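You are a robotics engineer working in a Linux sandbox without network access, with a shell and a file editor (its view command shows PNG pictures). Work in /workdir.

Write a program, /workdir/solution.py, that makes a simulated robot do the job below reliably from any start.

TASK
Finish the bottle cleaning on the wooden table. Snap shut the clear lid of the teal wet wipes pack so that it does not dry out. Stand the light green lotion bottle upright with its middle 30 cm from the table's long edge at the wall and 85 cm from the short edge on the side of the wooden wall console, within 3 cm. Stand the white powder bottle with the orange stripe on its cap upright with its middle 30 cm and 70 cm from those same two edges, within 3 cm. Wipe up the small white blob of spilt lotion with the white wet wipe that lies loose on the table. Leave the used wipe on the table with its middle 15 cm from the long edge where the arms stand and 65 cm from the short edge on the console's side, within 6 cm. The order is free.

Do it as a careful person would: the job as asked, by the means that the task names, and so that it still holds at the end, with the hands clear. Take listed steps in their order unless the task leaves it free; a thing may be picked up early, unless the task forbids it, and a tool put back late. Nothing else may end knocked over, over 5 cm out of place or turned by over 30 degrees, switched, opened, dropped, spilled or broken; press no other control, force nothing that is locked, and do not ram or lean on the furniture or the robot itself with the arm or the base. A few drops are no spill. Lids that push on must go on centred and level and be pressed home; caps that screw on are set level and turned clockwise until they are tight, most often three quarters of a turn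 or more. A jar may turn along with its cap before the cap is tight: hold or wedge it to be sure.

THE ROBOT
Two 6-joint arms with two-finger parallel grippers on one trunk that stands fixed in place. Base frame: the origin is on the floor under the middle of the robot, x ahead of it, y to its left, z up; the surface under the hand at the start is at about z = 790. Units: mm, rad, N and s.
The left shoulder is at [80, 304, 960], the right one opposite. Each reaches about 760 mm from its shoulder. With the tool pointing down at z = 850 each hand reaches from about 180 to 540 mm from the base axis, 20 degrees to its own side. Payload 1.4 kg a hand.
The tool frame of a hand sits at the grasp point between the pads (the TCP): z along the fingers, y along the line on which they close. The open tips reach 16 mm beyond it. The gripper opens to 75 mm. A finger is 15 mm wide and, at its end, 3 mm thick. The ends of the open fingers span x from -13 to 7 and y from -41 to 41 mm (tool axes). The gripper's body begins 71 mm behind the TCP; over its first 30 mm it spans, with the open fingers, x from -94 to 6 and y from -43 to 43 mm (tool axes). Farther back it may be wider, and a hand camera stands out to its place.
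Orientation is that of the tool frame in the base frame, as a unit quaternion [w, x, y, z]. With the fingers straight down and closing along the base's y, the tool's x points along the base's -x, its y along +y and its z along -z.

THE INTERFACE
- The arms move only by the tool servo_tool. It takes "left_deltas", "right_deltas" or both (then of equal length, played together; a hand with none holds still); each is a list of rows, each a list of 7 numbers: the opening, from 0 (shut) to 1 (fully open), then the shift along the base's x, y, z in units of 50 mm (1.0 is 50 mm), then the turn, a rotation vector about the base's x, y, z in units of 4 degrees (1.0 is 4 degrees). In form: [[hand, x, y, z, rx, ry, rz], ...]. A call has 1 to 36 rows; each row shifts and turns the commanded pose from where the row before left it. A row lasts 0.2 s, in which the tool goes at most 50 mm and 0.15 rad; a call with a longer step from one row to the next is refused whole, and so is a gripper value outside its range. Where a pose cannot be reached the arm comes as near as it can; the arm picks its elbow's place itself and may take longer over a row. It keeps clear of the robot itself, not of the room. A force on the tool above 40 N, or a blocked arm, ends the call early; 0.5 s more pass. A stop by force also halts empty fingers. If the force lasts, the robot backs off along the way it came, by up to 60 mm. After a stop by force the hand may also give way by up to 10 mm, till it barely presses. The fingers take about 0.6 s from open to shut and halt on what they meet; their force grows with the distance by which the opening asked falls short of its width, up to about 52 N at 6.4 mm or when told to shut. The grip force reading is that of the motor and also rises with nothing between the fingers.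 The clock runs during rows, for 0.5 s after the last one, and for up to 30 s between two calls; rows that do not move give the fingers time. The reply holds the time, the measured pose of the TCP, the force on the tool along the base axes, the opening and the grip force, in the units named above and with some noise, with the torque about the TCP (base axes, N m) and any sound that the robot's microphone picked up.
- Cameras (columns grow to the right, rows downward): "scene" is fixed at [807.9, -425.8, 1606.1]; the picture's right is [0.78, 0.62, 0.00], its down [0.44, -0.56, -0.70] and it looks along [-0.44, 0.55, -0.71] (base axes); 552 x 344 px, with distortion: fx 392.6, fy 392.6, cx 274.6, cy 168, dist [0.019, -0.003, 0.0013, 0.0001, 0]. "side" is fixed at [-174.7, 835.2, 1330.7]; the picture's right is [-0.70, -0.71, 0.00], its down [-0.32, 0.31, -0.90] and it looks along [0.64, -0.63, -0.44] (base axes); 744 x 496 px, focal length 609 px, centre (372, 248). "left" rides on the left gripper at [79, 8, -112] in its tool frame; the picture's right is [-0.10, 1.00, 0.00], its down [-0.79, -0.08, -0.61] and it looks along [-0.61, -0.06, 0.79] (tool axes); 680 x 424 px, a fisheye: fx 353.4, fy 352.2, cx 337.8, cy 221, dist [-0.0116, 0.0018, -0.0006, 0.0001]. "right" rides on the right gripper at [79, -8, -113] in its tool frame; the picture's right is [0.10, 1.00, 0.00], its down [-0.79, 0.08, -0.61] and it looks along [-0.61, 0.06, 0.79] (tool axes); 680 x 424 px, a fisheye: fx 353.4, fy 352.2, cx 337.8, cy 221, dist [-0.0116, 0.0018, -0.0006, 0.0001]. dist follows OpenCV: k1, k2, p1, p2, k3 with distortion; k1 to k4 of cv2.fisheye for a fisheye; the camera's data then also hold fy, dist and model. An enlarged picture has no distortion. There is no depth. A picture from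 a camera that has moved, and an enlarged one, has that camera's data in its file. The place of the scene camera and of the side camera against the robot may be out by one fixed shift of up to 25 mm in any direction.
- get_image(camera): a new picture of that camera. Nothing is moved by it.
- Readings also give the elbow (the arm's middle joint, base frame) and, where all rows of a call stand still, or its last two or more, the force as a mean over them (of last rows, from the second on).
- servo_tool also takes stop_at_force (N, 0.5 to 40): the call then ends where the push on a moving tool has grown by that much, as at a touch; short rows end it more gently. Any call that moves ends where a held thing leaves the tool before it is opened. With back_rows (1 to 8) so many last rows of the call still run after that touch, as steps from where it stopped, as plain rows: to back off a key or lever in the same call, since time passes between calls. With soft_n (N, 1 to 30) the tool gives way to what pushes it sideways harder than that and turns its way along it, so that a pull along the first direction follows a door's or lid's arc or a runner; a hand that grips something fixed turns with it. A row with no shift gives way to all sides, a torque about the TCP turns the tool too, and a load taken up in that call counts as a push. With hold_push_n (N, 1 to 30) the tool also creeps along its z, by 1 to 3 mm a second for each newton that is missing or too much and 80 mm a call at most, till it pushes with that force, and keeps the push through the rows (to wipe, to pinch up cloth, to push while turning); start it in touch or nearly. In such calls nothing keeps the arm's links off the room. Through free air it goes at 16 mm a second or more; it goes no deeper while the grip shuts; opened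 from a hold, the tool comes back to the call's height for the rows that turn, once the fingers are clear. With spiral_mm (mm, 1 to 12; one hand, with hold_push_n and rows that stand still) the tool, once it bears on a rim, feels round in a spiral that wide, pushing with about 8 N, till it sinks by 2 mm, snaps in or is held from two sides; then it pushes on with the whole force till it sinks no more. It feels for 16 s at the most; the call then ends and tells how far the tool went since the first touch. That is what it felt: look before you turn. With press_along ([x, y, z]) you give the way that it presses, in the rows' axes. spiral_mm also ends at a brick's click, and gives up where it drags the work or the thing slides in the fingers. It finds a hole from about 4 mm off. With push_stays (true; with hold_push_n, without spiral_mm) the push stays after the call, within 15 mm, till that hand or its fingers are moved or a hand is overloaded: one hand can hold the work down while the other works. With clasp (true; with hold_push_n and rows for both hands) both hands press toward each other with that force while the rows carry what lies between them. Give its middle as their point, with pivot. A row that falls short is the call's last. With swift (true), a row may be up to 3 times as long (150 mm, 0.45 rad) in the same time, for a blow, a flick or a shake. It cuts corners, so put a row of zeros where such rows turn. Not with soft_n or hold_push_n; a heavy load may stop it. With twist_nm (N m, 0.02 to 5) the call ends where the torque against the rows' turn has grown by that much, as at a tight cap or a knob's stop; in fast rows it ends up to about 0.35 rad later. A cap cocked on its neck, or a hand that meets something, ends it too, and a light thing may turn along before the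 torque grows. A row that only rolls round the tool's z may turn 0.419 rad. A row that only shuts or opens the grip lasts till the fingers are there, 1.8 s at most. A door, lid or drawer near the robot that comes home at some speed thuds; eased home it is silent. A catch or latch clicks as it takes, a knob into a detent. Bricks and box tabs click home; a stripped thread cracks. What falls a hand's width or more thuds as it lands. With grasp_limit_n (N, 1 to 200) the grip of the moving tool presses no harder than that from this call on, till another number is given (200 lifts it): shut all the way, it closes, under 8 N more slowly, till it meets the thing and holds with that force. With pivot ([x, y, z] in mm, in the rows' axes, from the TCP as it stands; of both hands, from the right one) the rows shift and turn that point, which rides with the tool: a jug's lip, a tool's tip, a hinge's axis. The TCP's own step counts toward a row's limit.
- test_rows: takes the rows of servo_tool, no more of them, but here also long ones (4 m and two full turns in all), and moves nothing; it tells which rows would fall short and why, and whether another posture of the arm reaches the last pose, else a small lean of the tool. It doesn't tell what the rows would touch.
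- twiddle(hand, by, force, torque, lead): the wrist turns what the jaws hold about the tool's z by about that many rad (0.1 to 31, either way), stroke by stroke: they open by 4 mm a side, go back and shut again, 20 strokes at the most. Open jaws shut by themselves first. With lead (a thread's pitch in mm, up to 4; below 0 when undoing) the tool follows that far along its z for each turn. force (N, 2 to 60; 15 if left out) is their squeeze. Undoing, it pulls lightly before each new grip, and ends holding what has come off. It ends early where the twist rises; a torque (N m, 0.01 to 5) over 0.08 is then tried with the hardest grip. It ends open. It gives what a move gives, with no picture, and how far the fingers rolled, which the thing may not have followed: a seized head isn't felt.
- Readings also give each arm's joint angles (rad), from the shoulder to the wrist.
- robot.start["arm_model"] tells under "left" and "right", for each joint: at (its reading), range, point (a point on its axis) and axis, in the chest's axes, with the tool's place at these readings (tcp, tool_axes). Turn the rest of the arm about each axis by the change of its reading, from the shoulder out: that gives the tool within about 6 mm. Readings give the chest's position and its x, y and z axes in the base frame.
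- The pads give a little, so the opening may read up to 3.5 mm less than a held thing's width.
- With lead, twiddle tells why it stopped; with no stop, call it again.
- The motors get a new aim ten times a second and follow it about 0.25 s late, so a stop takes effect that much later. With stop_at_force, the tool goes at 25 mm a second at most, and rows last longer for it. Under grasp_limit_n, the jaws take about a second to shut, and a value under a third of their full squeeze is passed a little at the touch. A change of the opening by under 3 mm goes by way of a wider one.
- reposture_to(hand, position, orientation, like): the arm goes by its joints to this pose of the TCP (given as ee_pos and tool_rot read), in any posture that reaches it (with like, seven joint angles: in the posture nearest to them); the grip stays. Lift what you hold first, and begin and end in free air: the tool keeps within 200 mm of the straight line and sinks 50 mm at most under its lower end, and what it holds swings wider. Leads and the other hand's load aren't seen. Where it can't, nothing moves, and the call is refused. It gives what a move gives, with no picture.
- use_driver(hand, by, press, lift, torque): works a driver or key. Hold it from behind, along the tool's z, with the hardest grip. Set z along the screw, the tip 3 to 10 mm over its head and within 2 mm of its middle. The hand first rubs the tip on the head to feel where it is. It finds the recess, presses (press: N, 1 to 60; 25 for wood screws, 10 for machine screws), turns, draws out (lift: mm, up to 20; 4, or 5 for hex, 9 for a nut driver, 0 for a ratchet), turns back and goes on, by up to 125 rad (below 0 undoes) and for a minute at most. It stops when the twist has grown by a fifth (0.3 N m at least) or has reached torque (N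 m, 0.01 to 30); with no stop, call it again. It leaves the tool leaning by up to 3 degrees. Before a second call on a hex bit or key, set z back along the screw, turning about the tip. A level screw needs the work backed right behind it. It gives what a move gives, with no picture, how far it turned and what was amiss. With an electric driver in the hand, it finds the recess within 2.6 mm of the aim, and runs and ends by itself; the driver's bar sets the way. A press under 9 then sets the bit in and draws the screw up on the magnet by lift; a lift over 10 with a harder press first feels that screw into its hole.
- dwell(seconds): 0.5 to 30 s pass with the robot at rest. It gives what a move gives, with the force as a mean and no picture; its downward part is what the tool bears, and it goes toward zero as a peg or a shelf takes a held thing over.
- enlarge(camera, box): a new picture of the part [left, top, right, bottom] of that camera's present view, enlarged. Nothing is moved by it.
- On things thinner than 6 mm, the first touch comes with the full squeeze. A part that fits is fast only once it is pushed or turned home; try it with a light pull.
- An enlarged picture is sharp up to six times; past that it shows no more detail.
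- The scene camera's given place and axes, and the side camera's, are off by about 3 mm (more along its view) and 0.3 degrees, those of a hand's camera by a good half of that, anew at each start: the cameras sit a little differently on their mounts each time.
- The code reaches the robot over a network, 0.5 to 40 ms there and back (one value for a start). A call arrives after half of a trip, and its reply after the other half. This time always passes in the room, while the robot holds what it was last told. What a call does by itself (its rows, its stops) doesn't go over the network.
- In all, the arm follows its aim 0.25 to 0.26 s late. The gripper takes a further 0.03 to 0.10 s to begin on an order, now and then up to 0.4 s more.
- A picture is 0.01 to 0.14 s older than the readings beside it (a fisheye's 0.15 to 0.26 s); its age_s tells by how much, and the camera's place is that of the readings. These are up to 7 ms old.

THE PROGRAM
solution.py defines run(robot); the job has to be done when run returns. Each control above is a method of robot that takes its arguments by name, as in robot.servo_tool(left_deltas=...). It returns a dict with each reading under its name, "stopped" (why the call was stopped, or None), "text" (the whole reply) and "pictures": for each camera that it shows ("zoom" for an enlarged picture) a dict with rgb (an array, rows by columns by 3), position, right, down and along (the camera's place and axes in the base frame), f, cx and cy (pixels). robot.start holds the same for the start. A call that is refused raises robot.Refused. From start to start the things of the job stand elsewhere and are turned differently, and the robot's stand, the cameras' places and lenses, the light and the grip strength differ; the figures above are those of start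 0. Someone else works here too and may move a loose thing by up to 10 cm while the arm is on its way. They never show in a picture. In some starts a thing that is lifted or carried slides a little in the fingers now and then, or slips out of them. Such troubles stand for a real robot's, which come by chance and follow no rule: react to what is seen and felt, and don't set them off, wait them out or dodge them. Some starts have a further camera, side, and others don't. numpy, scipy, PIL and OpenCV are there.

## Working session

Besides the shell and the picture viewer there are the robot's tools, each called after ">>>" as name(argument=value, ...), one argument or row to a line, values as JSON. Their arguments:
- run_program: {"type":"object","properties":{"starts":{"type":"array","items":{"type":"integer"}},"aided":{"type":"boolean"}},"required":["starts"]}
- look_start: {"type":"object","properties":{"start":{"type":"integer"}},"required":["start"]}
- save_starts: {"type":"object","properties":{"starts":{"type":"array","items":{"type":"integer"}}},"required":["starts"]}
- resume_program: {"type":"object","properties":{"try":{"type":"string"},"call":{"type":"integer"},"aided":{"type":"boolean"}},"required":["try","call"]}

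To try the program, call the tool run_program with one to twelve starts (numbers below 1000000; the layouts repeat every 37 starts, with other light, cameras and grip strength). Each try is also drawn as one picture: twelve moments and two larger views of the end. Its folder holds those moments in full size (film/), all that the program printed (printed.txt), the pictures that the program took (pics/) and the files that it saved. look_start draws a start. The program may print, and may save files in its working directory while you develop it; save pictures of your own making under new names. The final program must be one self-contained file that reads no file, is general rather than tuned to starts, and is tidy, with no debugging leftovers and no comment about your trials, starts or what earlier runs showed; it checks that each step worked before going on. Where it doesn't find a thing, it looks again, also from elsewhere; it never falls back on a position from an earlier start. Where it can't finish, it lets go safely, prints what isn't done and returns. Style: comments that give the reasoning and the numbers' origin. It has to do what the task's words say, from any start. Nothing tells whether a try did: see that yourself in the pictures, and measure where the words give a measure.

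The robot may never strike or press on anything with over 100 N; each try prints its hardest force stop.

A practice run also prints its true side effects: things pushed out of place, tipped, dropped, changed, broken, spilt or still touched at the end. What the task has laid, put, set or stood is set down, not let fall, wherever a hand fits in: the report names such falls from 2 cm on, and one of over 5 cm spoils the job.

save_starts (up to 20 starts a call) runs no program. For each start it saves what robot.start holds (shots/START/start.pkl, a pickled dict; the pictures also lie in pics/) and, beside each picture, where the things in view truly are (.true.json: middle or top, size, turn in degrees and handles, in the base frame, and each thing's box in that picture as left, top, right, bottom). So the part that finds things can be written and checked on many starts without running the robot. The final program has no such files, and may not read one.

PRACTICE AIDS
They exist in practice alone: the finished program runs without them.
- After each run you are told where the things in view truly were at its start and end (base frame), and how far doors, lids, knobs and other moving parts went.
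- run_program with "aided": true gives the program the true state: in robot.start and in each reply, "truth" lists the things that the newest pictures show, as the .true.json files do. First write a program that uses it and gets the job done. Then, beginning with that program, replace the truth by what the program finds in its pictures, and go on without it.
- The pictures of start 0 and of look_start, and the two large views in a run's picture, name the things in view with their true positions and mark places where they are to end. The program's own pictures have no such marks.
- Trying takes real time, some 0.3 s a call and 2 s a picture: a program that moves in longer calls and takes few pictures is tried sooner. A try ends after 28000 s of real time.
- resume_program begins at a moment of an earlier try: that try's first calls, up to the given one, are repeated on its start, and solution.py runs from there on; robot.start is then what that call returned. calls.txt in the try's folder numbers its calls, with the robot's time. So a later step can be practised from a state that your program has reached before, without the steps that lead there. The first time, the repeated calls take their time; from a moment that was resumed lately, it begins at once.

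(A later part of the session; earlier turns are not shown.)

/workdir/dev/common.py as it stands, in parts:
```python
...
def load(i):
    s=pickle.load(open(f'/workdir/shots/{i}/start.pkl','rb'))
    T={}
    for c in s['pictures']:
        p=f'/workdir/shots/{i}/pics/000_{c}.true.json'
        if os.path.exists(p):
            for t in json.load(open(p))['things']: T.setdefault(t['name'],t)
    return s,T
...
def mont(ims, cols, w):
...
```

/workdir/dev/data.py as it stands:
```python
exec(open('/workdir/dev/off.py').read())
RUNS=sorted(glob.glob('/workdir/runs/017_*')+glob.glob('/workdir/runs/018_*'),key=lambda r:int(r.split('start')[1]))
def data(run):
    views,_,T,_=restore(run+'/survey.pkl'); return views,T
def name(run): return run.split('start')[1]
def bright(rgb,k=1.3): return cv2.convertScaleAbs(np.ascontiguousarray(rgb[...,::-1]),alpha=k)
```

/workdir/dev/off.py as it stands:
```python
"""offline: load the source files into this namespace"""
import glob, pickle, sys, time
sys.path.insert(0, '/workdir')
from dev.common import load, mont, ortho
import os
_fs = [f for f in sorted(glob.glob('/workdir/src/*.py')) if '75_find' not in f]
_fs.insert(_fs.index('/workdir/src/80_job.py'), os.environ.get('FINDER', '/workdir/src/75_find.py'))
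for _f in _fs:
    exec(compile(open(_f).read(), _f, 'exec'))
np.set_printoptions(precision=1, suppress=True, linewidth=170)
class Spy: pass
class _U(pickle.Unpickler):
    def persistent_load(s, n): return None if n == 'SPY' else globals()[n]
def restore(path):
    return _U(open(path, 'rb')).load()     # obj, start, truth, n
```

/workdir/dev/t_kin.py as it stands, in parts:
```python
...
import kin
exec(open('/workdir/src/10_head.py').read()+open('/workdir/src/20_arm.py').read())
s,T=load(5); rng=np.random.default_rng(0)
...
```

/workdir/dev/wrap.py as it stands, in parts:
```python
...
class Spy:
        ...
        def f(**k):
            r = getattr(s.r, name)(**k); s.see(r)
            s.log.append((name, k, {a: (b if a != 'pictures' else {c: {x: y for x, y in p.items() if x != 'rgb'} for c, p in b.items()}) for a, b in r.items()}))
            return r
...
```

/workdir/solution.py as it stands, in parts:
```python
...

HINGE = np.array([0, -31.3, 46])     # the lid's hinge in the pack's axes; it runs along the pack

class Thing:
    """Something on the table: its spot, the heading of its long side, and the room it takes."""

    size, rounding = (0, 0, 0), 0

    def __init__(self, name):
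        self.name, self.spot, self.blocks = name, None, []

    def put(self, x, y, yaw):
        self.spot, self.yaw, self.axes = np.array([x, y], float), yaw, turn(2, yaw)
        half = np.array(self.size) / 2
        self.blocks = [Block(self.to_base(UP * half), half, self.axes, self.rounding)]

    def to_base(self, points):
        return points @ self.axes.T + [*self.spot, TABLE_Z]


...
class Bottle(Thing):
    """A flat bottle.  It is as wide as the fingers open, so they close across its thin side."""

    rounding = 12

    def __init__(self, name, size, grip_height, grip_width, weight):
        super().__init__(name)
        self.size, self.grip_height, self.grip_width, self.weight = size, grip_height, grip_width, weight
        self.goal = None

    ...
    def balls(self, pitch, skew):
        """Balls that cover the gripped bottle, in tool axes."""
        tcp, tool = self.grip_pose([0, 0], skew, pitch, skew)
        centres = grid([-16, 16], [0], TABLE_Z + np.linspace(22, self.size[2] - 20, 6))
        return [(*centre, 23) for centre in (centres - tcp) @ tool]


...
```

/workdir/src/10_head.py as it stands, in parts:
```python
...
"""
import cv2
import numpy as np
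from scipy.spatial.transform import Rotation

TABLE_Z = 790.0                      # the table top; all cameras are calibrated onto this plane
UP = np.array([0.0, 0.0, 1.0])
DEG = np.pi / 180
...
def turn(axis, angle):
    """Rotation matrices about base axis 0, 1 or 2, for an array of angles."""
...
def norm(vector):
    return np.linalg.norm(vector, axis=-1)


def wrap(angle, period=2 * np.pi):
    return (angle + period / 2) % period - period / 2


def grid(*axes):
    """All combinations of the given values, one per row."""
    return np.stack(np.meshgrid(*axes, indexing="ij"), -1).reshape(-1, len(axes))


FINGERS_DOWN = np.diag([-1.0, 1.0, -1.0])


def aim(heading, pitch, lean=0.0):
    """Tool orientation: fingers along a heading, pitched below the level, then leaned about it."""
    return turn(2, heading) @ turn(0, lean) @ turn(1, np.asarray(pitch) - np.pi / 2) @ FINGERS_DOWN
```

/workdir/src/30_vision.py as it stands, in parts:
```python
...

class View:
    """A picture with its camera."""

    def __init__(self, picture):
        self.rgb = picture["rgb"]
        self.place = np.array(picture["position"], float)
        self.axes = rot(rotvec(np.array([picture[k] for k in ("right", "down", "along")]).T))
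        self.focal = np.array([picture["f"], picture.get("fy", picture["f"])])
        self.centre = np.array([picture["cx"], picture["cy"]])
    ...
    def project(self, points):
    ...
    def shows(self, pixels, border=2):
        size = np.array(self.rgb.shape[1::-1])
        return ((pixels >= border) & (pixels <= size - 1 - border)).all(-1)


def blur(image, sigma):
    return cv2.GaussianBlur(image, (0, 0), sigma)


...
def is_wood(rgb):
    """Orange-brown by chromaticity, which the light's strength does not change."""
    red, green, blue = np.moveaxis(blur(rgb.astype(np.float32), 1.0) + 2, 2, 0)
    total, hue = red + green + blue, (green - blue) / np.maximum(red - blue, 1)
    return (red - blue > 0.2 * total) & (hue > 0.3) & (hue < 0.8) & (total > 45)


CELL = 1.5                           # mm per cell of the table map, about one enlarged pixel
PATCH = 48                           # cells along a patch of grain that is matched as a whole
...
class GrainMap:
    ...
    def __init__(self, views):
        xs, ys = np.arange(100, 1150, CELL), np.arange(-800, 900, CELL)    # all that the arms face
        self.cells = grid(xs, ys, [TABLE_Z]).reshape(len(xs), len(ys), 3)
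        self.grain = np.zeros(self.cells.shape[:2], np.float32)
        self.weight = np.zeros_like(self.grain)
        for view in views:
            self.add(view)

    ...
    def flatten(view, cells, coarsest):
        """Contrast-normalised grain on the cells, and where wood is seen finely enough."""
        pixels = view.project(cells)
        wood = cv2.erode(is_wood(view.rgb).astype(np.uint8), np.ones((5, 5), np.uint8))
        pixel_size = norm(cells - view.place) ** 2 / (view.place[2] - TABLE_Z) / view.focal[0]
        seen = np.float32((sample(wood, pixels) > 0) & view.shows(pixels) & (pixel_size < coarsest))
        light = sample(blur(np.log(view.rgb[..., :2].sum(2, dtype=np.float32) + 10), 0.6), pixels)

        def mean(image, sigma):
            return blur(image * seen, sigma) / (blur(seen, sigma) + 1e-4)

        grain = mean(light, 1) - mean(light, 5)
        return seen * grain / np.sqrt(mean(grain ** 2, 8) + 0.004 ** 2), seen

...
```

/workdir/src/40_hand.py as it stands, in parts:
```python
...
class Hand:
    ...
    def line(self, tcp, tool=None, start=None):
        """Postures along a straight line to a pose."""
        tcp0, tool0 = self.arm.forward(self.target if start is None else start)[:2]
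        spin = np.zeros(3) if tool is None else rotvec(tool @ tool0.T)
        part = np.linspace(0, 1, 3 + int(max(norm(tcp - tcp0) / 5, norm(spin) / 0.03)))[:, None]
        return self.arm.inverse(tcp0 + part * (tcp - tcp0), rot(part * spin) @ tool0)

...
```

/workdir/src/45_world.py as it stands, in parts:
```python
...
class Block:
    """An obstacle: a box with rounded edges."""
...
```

View /workdir/dev/m0.png

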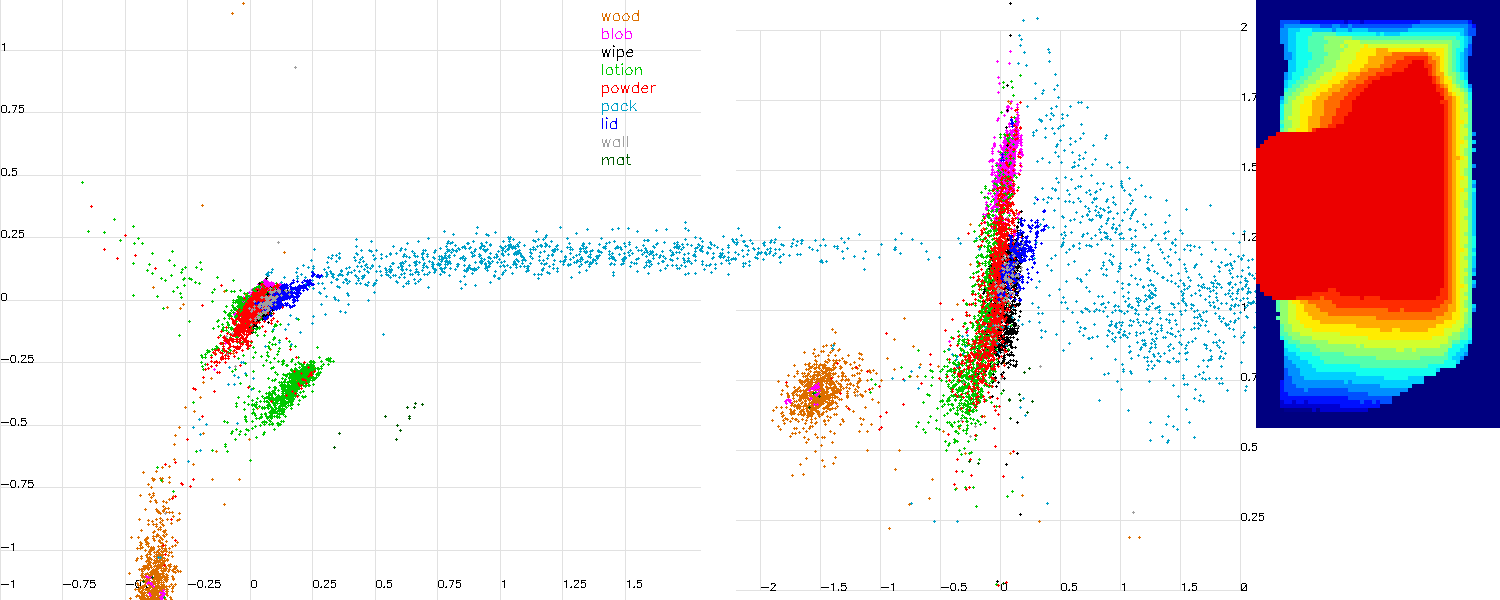

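```bash
cd /workdir; python3 - <<'EOF'
s=open('src/10_head.py').read()
s=s.replace('''import cv2
import numpy as np
''','''from functools import cached_property

import cv2
import numpy as np
''')
s=s.replace('''def wrap(angle''','''def unit(vector):
    return vector / np.maximum(norm(vector), 1e-9)[..., None]


def wrap(angle''')
s=s.replace('''

FINGERS_DOWN =''','''

def plane(low, high, step, height=0.0):
    """A 2-D array of points that cover a rectangle, at a height above the table."""
    xs, ys = (np.arange(a, b, step, dtype=float) for a, b in zip(low, high))
    return grid(xs, ys, [TABLE_Z + height]).reshape(len(xs), len(ys), 3)


FINGERS_DOWN =''')
open('src/10_head.py','w').write(s)

s=open('src/30_vision.py').read()
a=s.index("\n\ndef blur(");b=s.index("CELL = 1.5")
s=s[:a]+'''
    def fineness(self, points):
        """Length on the table (mm) that one pixel covers at these points."""
        return norm(points - self.place) ** 2 / (self.place[2] - TABLE_Z) / self.focal[0]

    @cached_property
    def colours(self):
        """Masks of WOOD, PALE, GREEN and TEAL, by colour ratios, which the light's strength leaves alone."""
        red, green, blue = np.moveaxis(blur(self.rgb.astype(np.float32), 1.0) + 2, 2, 0)
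        total, hue = red + green + blue, (green - blue) / np.maximum(red - blue, 1)
        wood = (red - blue > 0.2 * total) & (hue > 0.3) & (hue < 0.8) & (total > 45)
        bright = green > 0.4 * (np.median(red[wood]) if wood.any() else 120)     # the fingers are darker
        # Measured (cool, cold): white and grey (0, 0), the lotion (0.15, -0.35), the pack (1, 0.2).
        cool, cold = np.log(green / red), np.log(blue / green)
        lime = (cool - cold > 0.33) & (cool > -0.08) & (cool < 0.4) & (cold < -0.15)
        pale = (np.abs(cool) < 0.3) & (np.abs(cold) < 0.4) & ~lime
        teal = (cool > 0.3) & (cold > -0.1) & (cold < 0.45)
        return 255 * np.stack([wood, *(mask & bright & ~wood for mask in (pale, lime, teal))], -1).astype(np.uint8)

    def sees(self, points):
        """The share of each colour in the direction of an array of points; none outside the picture."""
        pixels = self.project(points)
        return sample(self.colours, pixels.reshape(len(pixels), -1, 2)).reshape(points.shape[:-1] + (4,)) / 255


def blur(image, sigma):
    return cv2.GaussianBlur(image, (0, 0), sigma)


def shrink(mask, by):
    return cv2.erode(mask.astype(np.uint8), np.ones((2 * by + 1,) * 2, np.uint8))


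def sample(image, pixels):
    """Bilinear values of an image on a 2-D array of pixel positions."""
    return cv2.remap(image, np.clip(pixels, -9, 9999).astype(np.float32), None, cv2.INTER_LINEAR)


def islands(mask):
    """A mask of each connected part."""
    count, labels = cv2.connectedComponents(mask.astype(np.uint8))
    return (labels == label for label in range(1, count))


def whiteness(views, cells):
    """How much bluer than the wood each table cell is, as a part of the wood's red; NaN if never seen.

    Whatever stands in the way is dark or else bluer than wood, so the least of all views is true.
    """
    least = np.full(cells.shape[:2], np.nan)
    for view in views:
        pixels = view.project(cells)
        rgb, wood = sample(blur(view.rgb.astype(np.float32), 0.8), pixels), view.sees(cells) @ WOOD > 0.5
        if wood.sum() > 300:
            red, _, blue = np.median(rgb[wood], 0)
            lit = (shrink(rgb[..., 0] > 0.5 * red, 1) > 0) & view.shows(pixels) & (view.fineness(cells) < 4)
            least[lit] = np.fmin(least, (rgb[..., 2] - blue) / red)[lit]
    return least


# ---------------------------------------------------------------- the wood grain as a landmark

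'''+s[b:]
s=s.replace('''class View:''','''WOOD, PALE, GREEN, TEAL = np.eye(4)


class View:''')
s=s.replace('''        xs, ys = np.arange(100, 1150, CELL), np.arange(-800, 900, CELL)    # all that the arms face
        self.cells = grid(xs, ys, [TABLE_Z]).reshape(len(xs), len(ys), 3)
''','''        self.cells = plane([100, -800], [1150, 900], CELL)     # all that the arms face
''')
s=s.replace('''        wood = cv2.erode(is_wood(view.rgb).astype(np.uint8), np.ones((5, 5), np.uint8))
        pixel_size = norm(cells - view.place) ** 2 / (view.place[2] - TABLE_Z) / view.focal[0]
        seen = np.float32((sample(wood, pixels) > 0) & view.shows(pixels) & (pixel_size < coarsest))
''','''        wood = sample(shrink(view.colours @ WOOD > 0, 2), pixels) > 0
        seen = np.float32(wood & view.shows(pixels) & (view.fineness(cells) < coarsest))
''')
open('src/30_vision.py','w').write(s)
EOF
cat > src/60_things.py <<'EOF'


# ---------------------------------------------------------------- the things

class Thing:
    """Something on the table: its spot, the heading of its long side, and the room it takes.

    The shapes were measured in pictures; they are in the thing's own axes, x along its long side.
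    """

    size, rounding = (0, 0, 0), 0
    core = np.zeros((1, 3))              # points well inside it

    def __init__(self, name):
        self.name, self.spot, self.goal, self.blocks = name, None, None, []

    def put(self, x, y, yaw):
        self.spot, self.yaw, self.axes = np.array([x, y], float), yaw, turn(2, yaw)
        half = np.array(self.size) / 2
        self.blocks = [Block(self.to_base(UP * half), half, self.axes, self.rounding)]

    def to_base(self, points):
        return points @ self.axes.T + [*self.spot, TABLE_Z]

    def stays(self, views):
        """False if any view shows bare wood where the thing should be."""
        return all((view.sees(self.to_base(self.core)) @ WOOD).mean() < 0.25 for view in views)


class Solid(Thing):
    """A rigid thing: found roughly by its colour, then exactly by its outline against the wood."""

    hull = hint = colour = None          # its corners, the colours that speak for it, all its colours

    def search(self, views, low, high):
        """The pose in a rectangle whose inside shows the right colour, and no wood, in most views."""
        heights, cells = np.unique(self.core[:, 2]), plane(low, high, 8)
        votes = sum(view.sees(cells + UP * height) @ self.hint for view in views for height in heights)
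        yaws, around = np.arange(0, np.pi, 0.2), plane([-160, -160], [161, 161], 8)
        inside = [np.float32((np.abs(around @ turn(2, yaw)) < np.array(self.size) / 2 - 4)[..., :2].all(-1))
                  for yaw in yaws]
        scores = np.array([cv2.filter2D(votes, -1, mask / mask.sum(), borderType=cv2.BORDER_CONSTANT)
                           for mask in inside])
        k, i, j = np.unravel_index(scores.argmax(), scores.shape)
        return np.array([*cells[i, j, :2], yaws[k]]), scores.max() / len(heights)

    def outline(self, view, pose):
        """Points spread evenly along its outline in a view, and the way out of it at each."""
        points = self.hull @ turn(2, pose[2]).T + [*pose[:2], TABLE_Z]
        rays = unit(points - view.place)
        sight = unit(rays.mean(0))
        right = unit(np.cross(sight, UP))
        flat = rays @ np.array([right, np.cross(sight, right)]).T / np.maximum(rays @ sight, 0.1)[:, None]
        ring = cv2.convexHull(np.float32(flat), returnPoints=False)[:, 0]
        ring = np.append(ring, ring[0])
        length = np.concatenate([[0], np.cumsum(norm(np.diff(flat[ring], axis=0)))])
        rim = np.stack([np.interp(np.linspace(0, length[-1], 81), length, axis) for axis in points[ring].T], 1)
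        middles = (rim[1:] + rim[:-1]) / 2
        return middles, unit(np.cross(np.diff(rim, axis=0), middles - view.place))

    def fit(self, views, pose):
        """The best pose near a given one, and the share of its outline that each view confirms."""
        tries, arm = grid(*[np.arange(-5, 6)] * 3), self.size[0] / 2
        for step in (6, 4, 2, 1):
            scores, slopes = [], []
            for view in views:
                rim, out = self.outline(view, pose)
                seen = view.sees(rim[:, None] + step * np.arange(-15, 16)[:, None] * out[:, None])
                own, wood = (cv2.blur(seen @ colour, (3, 1)) for colour in (self.colour, WOOD))
                # An edge counts if it has the thing's colour inside and wood outside; wood inside counts against.
                scores.append(own[:, 1:-5] * wood[:, 5:-1] - wood[:, 1:-5])
                slopes.append(np.column_stack([out[:, :2], np.cross(rim - [*pose[:2], 0], out)[:, 2] / arm]))
            offsets = np.clip(np.rint(tries @ np.vstack(slopes).T).astype(int) + 12, 0, 24)
            shares = np.vstack(scores)[np.arange(offsets.shape[1]), offsets].reshape(len(tries), len(views), -1).mean(2)
            best = (shares.sum(1) - 2e-4 * (tries ** 2).sum(1)).argmax()     # among equals, stay put
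            pose = pose + step * tries[best] / [1, 1, arm]
        return pose, shares[best]

    def locate(self, views, low, high):
        """Find it in a rectangle; true once two views agree on its outline."""
        pose, votes = self.search(views, low, high)
        pose, shares = self.fit(views, pose)
        self.debug = votes, shares
        found = votes > 0.1 and (shares > 0.2).sum() >= 2 and shares.min() > -0.1
        if found:
            self.put(*pose)
        return found


HINGE = np.array([0, -31.3, 46])     # the lid's hinge in the pack's axes; it runs along the pack
LID = grid([-35, 0, 35], [30, 42, 54], [0])          # points on the shut lid, from the hinge


class Pack(Solid):
    size, rounding = (292, 140, 48), 10
    hull = np.vstack([grid([-x, x], [-y, y], [z]) for x, y, z in
                      ((120, 55, 0), (146, 70, 12), (105, 69, 22), (100, 58, 34), (85, 42, 44))])
    core = grid([-115, -80, 80, 115], [-45, 0, 45], [12, 24])
    hint, colour = TEAL - WOOD, TEAL
    lid = np.pi                          # how far the lid stands open

    def put(self, x, y, yaw):
        super().put(x, y, yaw)
        tilt = turn(0, self.lid)
        self.blocks.append(Block(self.to_base(HINGE + tilt @ [0, 36, 0]), [56, 36, 3], self.axes @ tilt))


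class Bottle(Solid):
    """A flat bottle.  It is as wide as the fingers open, so they close across its thin side."""

    rounding = 12
    core = grid([-24, 0, 24], [-9, 9], [15, 50, 85, 120])

    def __init__(self, name):
        super().__init__(name)
        angles = np.linspace(0, 2 * np.pi, 24, endpoint=False)
        ring = np.stack([np.cos(angles), np.sin(angles)], 1)
        ring = ring / np.linalg.norm(ring, 3, axis=1)[:, None] * self.size[:2] / 2     # a cubic oval
        levels = (0.9, 0), (1, 5), (1, self.size[2] - 14), (0.85, self.size[2])
        self.hull = np.array([(*point * scale, height) for scale, height in levels for point in ring])

    @property
    def placed(self):
        return norm(self.spot - self.goal) < 15          # half of what the task allows

    def half_width(self, skew):
        """Half of what the fingers must span when skewed to the wide side."""
        return (np.abs(self.grip_width / 2 * np.sin(skew)) ** 1.5
                + np.abs(self.size[1] / 2 * np.cos(skew)) ** 1.5) ** (1 / 1.5)

    def depth(self, pitch, skew):
        """How far a grip goes past the middle: as the palm allows, and only a skewed grip needs to."""
        shoulder = self.size[0] / 2 * np.abs(np.cos(pitch)) + (self.size[2] - self.grip_height) * np.sin(pitch)
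        slant = np.abs(np.sin(skew))
        return np.minimum(58 - shoulder + 8 * slant, 20 * slant)     # the palm lies 65 mm behind the TCP

    def grip_pose(self, spot, heading, pitch, skew):
        spot, tool = np.asarray(spot, float), aim(heading, pitch)
        middle = np.concatenate([spot, 0 * spot[..., :1] + TABLE_Z + self.grip_height], -1)
        return middle + np.asarray(self.depth(pitch, skew))[..., None] * tool[..., 2], tool

    def balls(self, pitch, skew):
        """Balls that cover the gripped bottle, in tool axes."""
        tcp, tool = self.grip_pose([0, 0], skew, pitch, skew)
        centres = grid([-16, 16], [0], TABLE_Z + np.linspace(22, self.size[2] - 20, 6))
        return [(*centre, 23) for centre in (centres - tcp) @ tool]


class Lotion(Bottle):
    size, grip_height, grip_width, weight = (74, 39, 189), 130, 73, 2.7
    hint, colour = GREEN - WOOD, GREEN + PALE            # its label and its cap are white


class Powder(Bottle):
    size, grip_height, grip_width, weight = (72, 41, 171), 108, 68, 1.5
    hint, colour = PALE - GREEN - WOOD, PALE


class Wipe(Thing):
    size = (125, 90, 28)


class Spill(Thing):
    size = (40, 40, 10)
    gone = False
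EOF
cat > dev/c6.py <<'EOF'
import os; os.environ['FINDER']='/workdir/dev/truthfinder.py'
exec(open('/workdir/dev/data.py').read())
OFF=pickle.load(open('dev/off.pkl','rb')); np.set_printoptions(precision=1)
for run in RUNS:
    V,T=data(run); cx,cy,_=T['wooden table']['top']; off=OFF[name(run)][:2]; t0=time.time(); out=[]
    for th in (Lotion('lotion bottle'),Powder('powder bottle'),Pack('wet wipes pack')):
        ok=th.locate(V,[cx-400,cy-750],[cx+400,cy+750]); t=T[th.name]
        out.append('%s %s v%.1f s%.1f min%.2f'%((th.spot-off-t['centre'][:2],round(wrap(th.yaw/DEG-t['yaw'],180),1)) if ok else ('FAIL',''))[:0] if 0 else '%s %s v%.1f s%.1f min%.2f'%(*((th.spot-off-t['centre'][:2],round(wrap(th.yaw/DEG-t['yaw'],180),1)) if ok else ('FAIL','')),th.debug[0],th.debug[1].sum(),th.debug[1].min()))
    print(name(run),' | '.join(out),round(time.time()-t0,1))
EOF
sed -i "s/out.append('%s %s v%.1f s%.1f min%.2f'%((th.spot.*if 0 else /out.append(/" dev/c6.py; python3 dev/c6.py
```

```text
0 [-0.4  2.9] -0.5 v4.4 s1.7 min-0.06 | FAIL  v11.2 s0.6 min0.00 | [-3.4  0.9] 0.1 v7.2 s1.3 min-0.08 0.9
1 FAIL  v6.4 s5.0 min-0.16 | FAIL  v12.9 s0.5 min-0.10 | FAIL  v6.9 s0.7 min-0.20 0.9
2 [-2.2  0.9] -0.8 v5.0 s4.3 min0.00 | FAIL  v11.7 s0.4 min-0.39 | FAIL  v6.3 s0.8 min-0.10 0.9
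3 FAIL  v4.8 s0.4 min-0.11 | FAIL  v10.9 s0.7 min0.00 | FAIL  v7.9 s1.1 min-0.09 0.9
5 [1.8 3.2] -3.6 v5.2 s2.7 min0.00 | FAIL  v11.6 s0.7 min-0.04 | [-6.2 -0.8] -0.7 v8.0 s1.2 min-0.07 0.8
7 [0.6 4.3] 1.1 v4.7 s3.6 min0.00 | FAIL  v12.9 s0.5 min-0.28 | FAIL  v6.1 s0.9 min-0.01 0.8
9 [2.9 3.7] -3.6 v5.1 s3.2 min-0.01 | FAIL  v10.1 s0.8 min0.00 | FAIL  v7.3 s0.7 min-0.16 0.8
11 FAIL  v4.3 s2.4 min-0.17 | FAIL  v10.5 s0.3 min-0.39 | FAIL  v7.5 s0.7 min-0.24 0.8
14 [0.4 3. ] -5.1 v4.2 s3.2 min0.00 | FAIL  v13.8 s0.7 min0.00 | [-3.6  2. ] -0.3 v8.6 s1.5 min0.00 0.8
24 [1.2 3.4] -2.0 v4.5 s3.2 min0.00 | FAIL  v12.3 s0.9 min0.00 | FAIL  v7.6 s1.2 min-0.01 0.8
53 [1.4 1.9] -0.5 v6.2 s3.3 min-0.07 | FAIL  v11.8 s0.9 min0.00 | FAIL  v7.1 s0.6 min-0.10 0.8
56 [-5.   2.1] -3.6 v5.4 s3.1 min-0.09 | FAIL  v10.4 s0.8 min-0.07 | FAIL  v6.7 s0.7 min-0.03 0.8
59 [-0.4  2.2] -2.4 v5.4 s4.5 min0.00 | FAIL  v12.2 s0.9 min0.00 | FAIL  v7.6 s0.8 min-0.07 0.8
64 [-0.5  2.9] -3.3 v3.8 s4.0 min-0.00 | FAIL  v10.7 s0.2 min-0.51 | [-7.5  1.9] -0.7 v7.3 s1.0 min-0.05 0.8
68 [-2.7  0.6] 1.1 v6.0 s4.1 min0.00 | FAIL  v11.5 s0.7 min-0.30 | FAIL  v6.1 s0.5 min-0.11 0.8
72 [0.8 2.1] -3.3 v5.6 s4.5 min-0.07 | [0.8 1.1] 2.9 v13.7 s5.7 min0.00 | FAIL  v8.0 s1.0 min-0.05 0.8
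```

```bash
cd /workdir; python3 - <<'EOF'
s=open('src/60_things.py').read()
s=s.replace("votes = sum(view.sees(cells + UP * height) @ self.hint for view in views for height in heights)","votes = np.min([sum(view.sees(cells + UP * height) @ self.hint for view in views) for height in heights], 0)")
s=s.replace("scores.max() / len(heights)","scores.max()").replace("[15, 50, 85, 120]","[8, 45, 85, 120]")
open('src/60_things.py','w').write(s)
EOF
cat >> dev/data.py <<'EOF'
def crop(view,th,pose=None,size=300,lab=''):
    pose=np.array([*th.spot,th.yaw]) if pose is None else pose
    rim,out=th.outline(view,pose); px=view.project(rim); c=(px.max(0)+px.min(0))/2; r=max((px.max(0)-px.min(0)).max()*.6,20); k=size/2/r
    if not view.shows(c,-r*.3) or r>500: return None
    im=cv2.warpAffine(bright(view.rgb),np.array([[k,0,size/2-k*c[0]],[0,k,size/2-k*c[1]]]),(size,size))
    for p,q in zip((px-c)*k+size/2,(view.project(rim+3*out)-c)*k+size/2):
        cv2.line(im,tuple(np.int32(p)),tuple(np.int32(q)),(255,0,0),1); cv2.circle(im,tuple(np.int32(p)),1,(0,0,255),-1)
    cv2.putText(im,lab,(3,14),0,.5,(0,255,255),1); return im
EOF
cat > dev/c7.py <<'EOF'
import os; os.environ['FINDER']='/workdir/dev/truthfinder.py'
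exec(open('/workdir/dev/data.py').read())
OFF=pickle.load(open('dev/off.pkl','rb')); run=[r for r in RUNS if name(r)==sys.argv[1]][0]
V,T=data(run); ims=[]
for th in (Lotion('lotion bottle'),Powder('powder bottle'),Pack('wet wipes pack')):
    t=T[th.name]; th.put(*(OFF[name(run)][:2]+t['centre'][:2]),t['yaw']*DEG)
    c=[crop(v,th,lab=str(k)) for k,v in enumerate(V)]; c=[i for i in c if i is not None]; ims+=c[:2]+c[-4:]
cv2.imwrite('dev/m0.png',mont(ims,6,300))
EOF
python3 dev/c7.py 1
```

```text
(no output)
```

View /workdir/dev/m0.png

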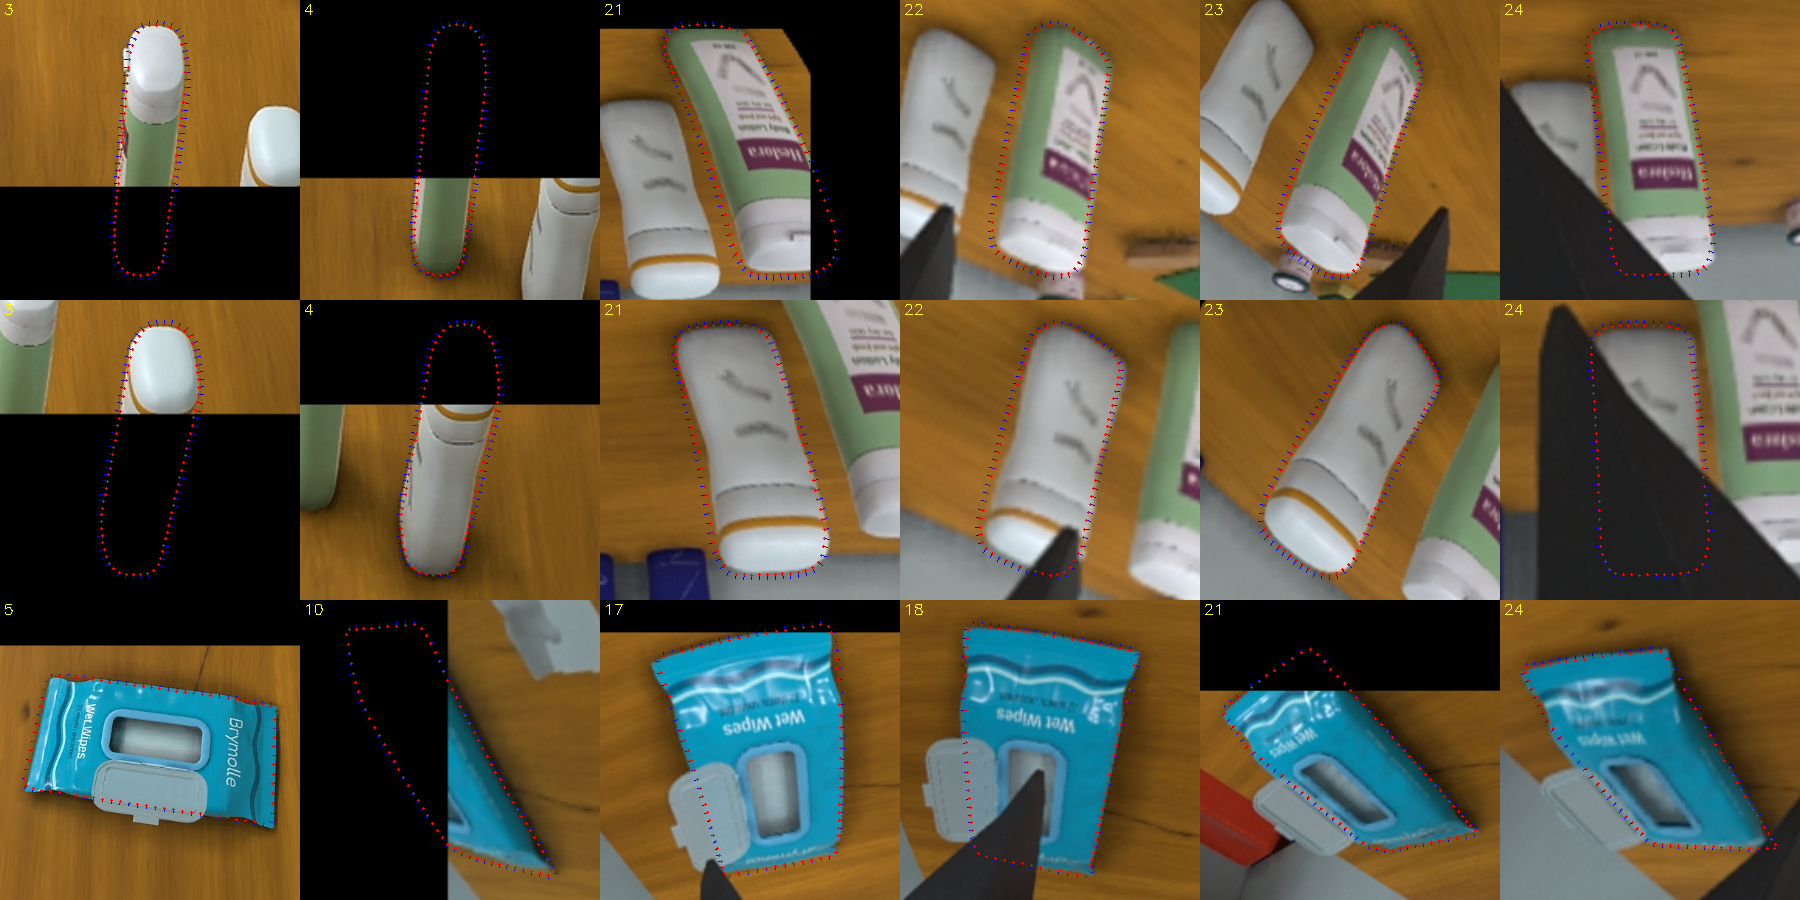

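```bash
cd /workdir; python3 - <<'EOF'
s=open('src/60_things.py').read()
a=s.index("        for step in (6, 4, 2, 1):");b=s.index("            scores, slopes")
s=s[:a]+"        for step in np.array([3, 2, 1, 1]) * self.play:\n"+s[b:]
a=s.index("            best = (shares.sum(1)");b=s.index("    def locate")
s=s[:a]+'''            total = shares.sum(1) - 2e-4 * (tries ** 2).sum(1)       # among equals, stay put
            weights = np.exp((total - total.max()) / 0.03)
            pose = pose + step * np.average(tries, 0, weights) / [1, 1, arm]
        return pose, shares[total.argmax()]

'''+s[b:]
s=s.replace('''    hull = hint = colour = None          # its corners, the colours that speak for it, all its colours
''','''    hull = hint = colour = None          # its corners, the colours that speak for it, all its colours
    play = 1.6                           # mm by which its outline may differ from the hull's
''').replace("    hint, colour = TEAL - WOOD, TEAL\n","    hint, colour, play = TEAL - WOOD, TEAL, 3.0\n")
open('src/60_things.py','w').write(s)
EOF
cat > dev/c8.py <<'EOF'
import os; os.environ['FINDER']='/workdir/dev/truthfinder.py'
exec(open('/workdir/dev/data.py').read())
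OFF=pickle.load(open('dev/off.pkl','rb')); np.set_printoptions(precision=2)
D=[(data(r),OFF[name(r)][:2]) for r in RUNS[::2]]
def hull(p):
    w,t,n,H,top,foot=p; a=np.linspace(0,2*np.pi,24,endpoint=False); ring=np.stack([np.cos(a),np.sin(a)],1); ring=ring/np.linalg.norm(ring,n,axis=1)[:,None]*[w/2,t/2]
    return np.array([(*q*s,h) for s,h in((foot,0),(1,8),(1,H-14),(top,H)) for q in ring])
for cls,nm,p in((Lotion,'lotion bottle',[74,39,3,189,.85,.9]),(Powder,'powder bottle',[72,41,3,171,.85,.9])):
    th=cls(nm); items=[]
    for (V,T),off in D:
        t=T[nm]; pose,sh=th.fit(V,np.array([*(off+t['centre'][:2]),t['yaw']*DEG])); items+=[(v,pose) for v,s in zip(V,sh) if s>.2]
    def score(p):
        th.hull=hull(p); out=0
        for v,pose in items:
            rim,n=th.outline(v,pose); s=v.sees(rim[:,None]+np.array([-2,-1,1,2])[:,None]*n[:,None]); out+=((s[:,:2]@th.colour).mean(1)*(s[:,2:]@WOOD).mean(1)).mean()
        return out/len(items)
    p=np.array(p,float); best=score(p); print(nm,best)
    for it in range(6):
        for k,d in enumerate([1,.5,.2,1,.04,.04]):
            for sg in(-1,1):
                q=p.copy(); q[k]+=sg*d; s=score(q)
                if s>best: p,best=q,s
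    print(p,best)
EOF
python3 dev/c8.py
```

```text
lotion bottle 0.38290376680652366
[ 72.    39.     2.8  189.     0.85   0.9 ] 0.409389783890254
powder bottle 0.39053312713974475
[ 72.    40.5    3.   170.     0.89   0.94] 0.3971347541467568
```

```bash
cd /workdir; python3 - <<'EOF'
s=open('src/60_things.py').read()
s=s.replace("(74, 39, 189), 130, 73, 2.7","(72, 39, 189), 130, 72, 2.7").replace("(72, 41, 171), 108, 68, 1.5","(72, 40.5, 170), 108, 68, 1.5").replace("np.linalg.norm(ring, 3, axis=1)","np.linalg.norm(ring, 2.9, axis=1)")
s=s.replace("(0.9, 0), (1, 5), (1, self.size[2] - 14), (0.85, self.size[2])","(0.92, 0), (1, 8), (1, self.size[2] - 14), (0.87, self.size[2])")
open('src/60_things.py','w').write(s)
EOF
python3 dev/c6.py
```

```text
0 [-1.3  3. ] 0.2 v3.7 s2.8 min0.00 | FAIL  v7.0 s1.0 min0.00 | [-1.9  0.9] -0.1 v6.5 s5.8 min0.00 0.9
1 FAIL  v5.4 s8.0 min-0.14 | FAIL  v9.0 s0.9 min-0.09 | FAIL  v6.4 s4.8 min-0.21 0.8
2 [-1.5  1.4] 0.2 v4.5 s5.5 min0.00 | [-1.2  2. ] 2.0 v8.6 s6.9 min0.00 | FAIL  v5.7 s4.5 min-0.10 0.9
3 [-2.3  1.2] -0.1 v3.7 s2.7 min0.00 | FAIL  v7.1 s0.7 min-0.04 | [-2.6  0.6] -0.5 v7.0 s5.7 min0.00 0.9
5 [1.6 3.2] -4.3 v4.9 s4.4 min0.00 | FAIL  v6.2 s0.5 min0.00 | [-5.2  0.2] -0.1 v7.1 s6.2 min0.00 0.9
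7 [1.  3.3] -3.8 v3.4 s5.4 min0.00 | FAIL  v9.1 s2.7 min-0.32 | [-5.3  2.2] -0.1 v5.7 s4.3 min0.00 0.9
9 [2.1 2.9] -2.4 v4.4 s5.3 min0.00 | [1.7 2.7] -1.2 v7.6 s6.2 min0.00 | FAIL  v6.6 s5.0 min-0.16 0.8
11 [-3.2  2.7] -0.7 v3.6 s3.7 min0.00 | [-1.3  1.9] -1.9 v7.1 s6.0 min0.00 | FAIL  v6.7 s4.8 min-0.23 0.9
14 [0.4 2.5] -0.0 v3.7 s4.7 min0.00 | FAIL  v9.0 s1.0 min0.00 | [-4.6  1.6] 0.3 v7.8 s6.3 min0.00 0.8
24 [0.5 3.4] -1.6 v3.9 s4.3 min0.00 | [0.7 2.6] -3.8 v6.4 s4.8 min0.00 | [-5.9  2. ] -0.9 v6.8 s5.5 min0.00 0.8
53 [1.9 1.8] -3.5 v5.3 s6.0 min0.00 | [0.8 1.1] -2.6 v8.6 s6.8 min0.00 | FAIL  v6.5 s4.6 min-0.10 0.8
56 [-4.  3.] -3.0 v4.9 s4.6 min0.00 | FAIL  v8.0 s1.0 min0.00 | [-1.9 -0.7] -0.0 v6.1 s4.5 min0.00 0.9
59 [-1.4  2.2] -1.8 v4.7 s6.3 min0.00 | [0.2 1.2] 2.2 v10.9 s8.5 min0.00 | [-2.6  1.2] -0.1 v6.9 s5.2 min0.00 0.9
64 [-0.5  2.9] -0.7 v3.1 s7.0 min0.00 | FAIL  v8.0 s0.6 min-0.57 | [-8.5  2. ] -0.8 v6.7 s5.2 min0.00 0.9
68 [-1.9  1.4] -0.8 v5.4 s7.0 min0.00 | [-2.1  2.4] 0.1 v7.3 s5.9 min0.00 | [-2.2  1. ] 0.2 v5.5 s4.1 min-0.09 0.9
72 [0.2 2.1] -1.6 v5.0 s6.7 min0.00 | [0.2 2.1] 2.8 v13.1 s8.2 min0.00 | [-4.2  1.1] 0.0 v7.4 s5.2 min0.00 0.9
```

```bash
cd /workdir; cat > dev/c9.py <<'EOF'
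import os; os.environ['FINDER']='/workdir/dev/truthfinder.py'
exec(open('/workdir/dev/data.py').read())
for run in RUNS[:8]:
    V,T=data(run); cx,cy,_=T['wooden table']['top']
    p,v=Powder('').search(V,[cx-400,cy-750],[cx+400,cy+750]); print(name(run),p[:2]-[cx,cy],v,np.array(T['powder bottle']['centre'][:2])-[cx,cy],np.array(T['lotion bottle']['centre'][:2])-[cx,cy])
EOF
python3 dev/c9.py
```

```text
0 [312. 346.] 7.043718280511738 [-193.  173.] [-319.   77.]
1 [ 384. -478.] 9.01259682236933 [ 10. -73.] [-73. -14.]
2 [-128.   98.] 8.587166031318553 [-118.   98.] [-329.   26.]
3 [368. 378.] 7.083697518574839 [-216.  239.] [-359.  206.]
5 [264. 730.] 6.20831866392902 [-162.  123.] [-243.  144.]
7 [ -8. 226.] 9.138852646158014 [ -8. 220.] [-175.  193.]
9 [-192.   -6.] 7.564468436965753 [-196.   -3.] [-243.  103.]
11 [-224.  114.] 7.135829089669617 [-216.  111.] [-339.  269.]
```

```bash
cd /workdir; python3 - <<'EOF'
s=open('src/60_things.py').read()
a=s.index("    def search(self");b=s.index("    def outline")
s=s[:a]+'''    def search(self, views, low, high):
        """The few poses in a rectangle whose inside shows the right colour, and no wood, in most views."""
        cells, around = plane(low, high, 8), plane([-160, -160], [161, 161], 8)
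        votes = np.min([sum(view.sees(cells + UP * height) @ (self.hint - 2 * WOOD) for view in views)
                        for height in np.unique(self.core[:, 2])], 0)
        yaws, scores = np.arange(0, np.pi, np.pi / 16), []
        for yaw in yaws:
            inside = np.float32((np.abs(around @ turn(2, yaw)) < np.array(self.size) / 2 - 6)[..., :2].all(-1))
            scores.append(cv2.filter2D(votes, -1, inside / inside.sum(), borderType=cv2.BORDER_CONSTANT))
        scores = np.array(scores)
        for _ in range(8):
            k, i, j = np.unravel_index(scores.argmax(), scores.shape)
            if scores[k, i, j] > 0.1:
                yield np.array([*cells[i, j, :2], yaws[k]])
            alike = np.abs(wrap(yaws - yaws[k], np.pi)) < 50 * DEG
            scores[alike[:, None, None] & (norm(cells - cells[i, j]) < 40)] = 0

'''+s[b:]
a=s.index("    def locate(self");b=s.index("\n\nHINGE")
s=s[:a]+'''    def locate(self, views, low, high):
        """Find it in a rectangle; true once two views agree on its outline."""
        fits = [self.fit(views, pose) for pose in self.search(views, low, high)]
        pose, shares = max(fits, key=lambda fit: fit[1].sum(), default=(None, np.zeros(1)))
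        self.debug = sorted([round(f[1].sum(),1) for f in fits if norm(f[0][:2]-pose[:2])>20])[-1:], shares
        found = (shares > 0.25).sum() >= 2
        if found:
            self.put(*pose)
        return found
'''+s[b:]
s=s.replace("TEAL - WOOD, TEAL","TEAL, TEAL").replace("GREEN - WOOD, GREEN + PALE     ","GREEN, GREEN + PALE            ").replace("PALE - GREEN - WOOD, PALE","PALE - GREEN, PALE")
open('src/60_things.py','w').write(s)
EOF
sed -i "s/v%.1f s%.1f/2nd%s s%.1f/" dev/c6.py; sed -i 's/round(f\[1\].sum(),1)/round(float(f[1].sum()),1)/' src/60_things.py; python3 dev/c6.py
```

```text
0 [-1.2  3.3] 0.4 2nd[] s2.9 min0.00 | [-1.   2.8] -0.1 2nd[1.4] s4.0 min0.00 | [-2.4  0.9] -0.0 2nd[0.4] s6.0 min0.00 3.3
1 [-0.9  2.2] -2.5 2nd[] s8.0 min-0.14 | [-0.4  2. ] 0.5 2nd[1.0] s6.0 min0.00 | [-1.7  1.6] 1.0 2nd[1.0] s4.8 min-0.21 2.9
2 [-1.4  0.6] -1.7 2nd[0.9] s5.5 min0.00 | [-1.2  3. ] 0.9 2nd[0.8] s6.8 min0.00 | [-2.4  0.6] 0.2 2nd[1.3] s4.5 min-0.10 2.8
3 [-1.6  2.5] -0.4 2nd[0.2] s2.8 min0.00 | [-1.4  1.5] 0.7 2nd[0.7] s3.9 min0.00 | [-3.4  1. ] 0.4 2nd[1.1] s5.8 min0.00 3.2
5 [2.2 3.6] -3.8 2nd[] s4.5 min0.00 | [2.2 2.9] -3.1 2nd[0.9] s4.2 min0.00 | [-5.2  0.7] -0.4 2nd[0.4] s6.2 min0.00 3.1
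7 [0.9 4.2] -2.9 2nd[0.1] s5.5 min0.00 | [0.8 4.4] 1.6 2nd[0.9] s4.0 min-0.34 | [-4.6  1.3] 0.3 2nd[1.3] s4.3 min0.00 3.1
9 [2.4 2.6] -3.0 2nd[] s5.3 min0.00 | [1.7 2.6] -1.3 2nd[0.9] s6.2 min0.00 | [-6.2  1.7] -0.8 2nd[1.0] s5.0 min-0.16 3.2
11 [-3.7  2.1] -2.3 2nd[] s3.7 min0.00 | [-1.7  2.8] -2.0 2nd[0.9] s6.1 min0.00 | [-2.5  0.4] 0.3 2nd[1.0] s4.9 min-0.23 3.1
14 [-0.2  2.5] -1.3 2nd[] s4.7 min0.00 | [0.2 2.6] 2.1 2nd[1.3] s3.9 min0.00 | [-3.6  2.5] 0.3 2nd[1.4] s6.2 min0.00 3.0
24 [1.4 3.7] -2.6 2nd[] s4.2 min0.00 | [1.6 3.7] -3.1 2nd[0.7] s5.0 min0.00 | [-4.8  1.4] -0.2 2nd[1.5] s5.7 min0.00 3.0
53 [2.  1.5] -2.8 2nd[] s6.1 min0.00 | [1. 1.] -2.6 2nd[0.8] s6.8 min0.00 | [-4.7  2.7] -0.0 2nd[1.2] s4.6 min-0.10 3.1
56 [-4.   2.7] -2.0 2nd[] s4.7 min0.00 | [-3.8  3.1] -1.6 2nd[1.1] s5.3 min0.00 | [-0.6 -0.2] 0.3 2nd[1.5] s4.5 min0.00 3.3
59 [0.  2.2] -4.7 2nd[] s6.3 min0.00 | [-0.5  1.2] 1.5 2nd[1.1] s8.6 min0.00 | [-4.8  1.9] 0.2 2nd[1.4] s5.3 min0.00 3.2
64 [-0.2  2.9] -1.3 2nd[0.3] s7.1 min0.00 | [1.8 3.7] -0.4 2nd[1.0] s6.2 min-0.07 | [-7.4  1.4] -0.4 2nd[1.5] s5.2 min0.00 3.7
68 [-1.9  1.4] -0.7 2nd[] s7.0 min0.00 | [-2.1  2.4] -0.3 2nd[1.0] s5.9 min0.00 | [-1.7  0.8] 0.3 2nd[1.2] s4.1 min-0.09 3.1
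72 [0.2 2.1] -1.3 2nd[] s6.8 min0.00 | [1. 2.] 3.9 2nd[1.2] s8.3 min0.00 | [-2.2  1.5] 0.7 2nd[1.3] s5.2 min0.00 3.1
```

```bash
cd /workdir; cat > dev/c10.py <<'EOF'
import os; os.environ['FINDER']='/workdir/dev/truthfinder.py'
exec(open('/workdir/dev/data.py').read())
OFF=pickle.load(open('dev/off.pkl','rb')); ims=[]
for run in RUNS:
  V,T=data(run)
  for th in (Lotion('lotion bottle'),Powder('powder bottle'),Pack('wet wipes pack')):
    t=T[th.name]; pose,sh=th.fit(V,np.array([*(OFF[name(run)][:2]+t['centre'][:2]),t['yaw']*DEG])); th.put(*pose)
    for k,v in enumerate(V):
        w=(v.sees(th.to_base(th.core))@WOOD).mean()
        if sh[k]<-.12 or w>.1:
            c=crop(v,th,lab='%s v%d %.2f %.2f'%(name(run),k,sh[k],w))
            if c is not None: ims.append(c)
print(len(ims)); cv2.imwrite('dev/m0.png',mont(ims[:18],6,260))
EOF
python3 dev/c10.py
```

```text
3
```

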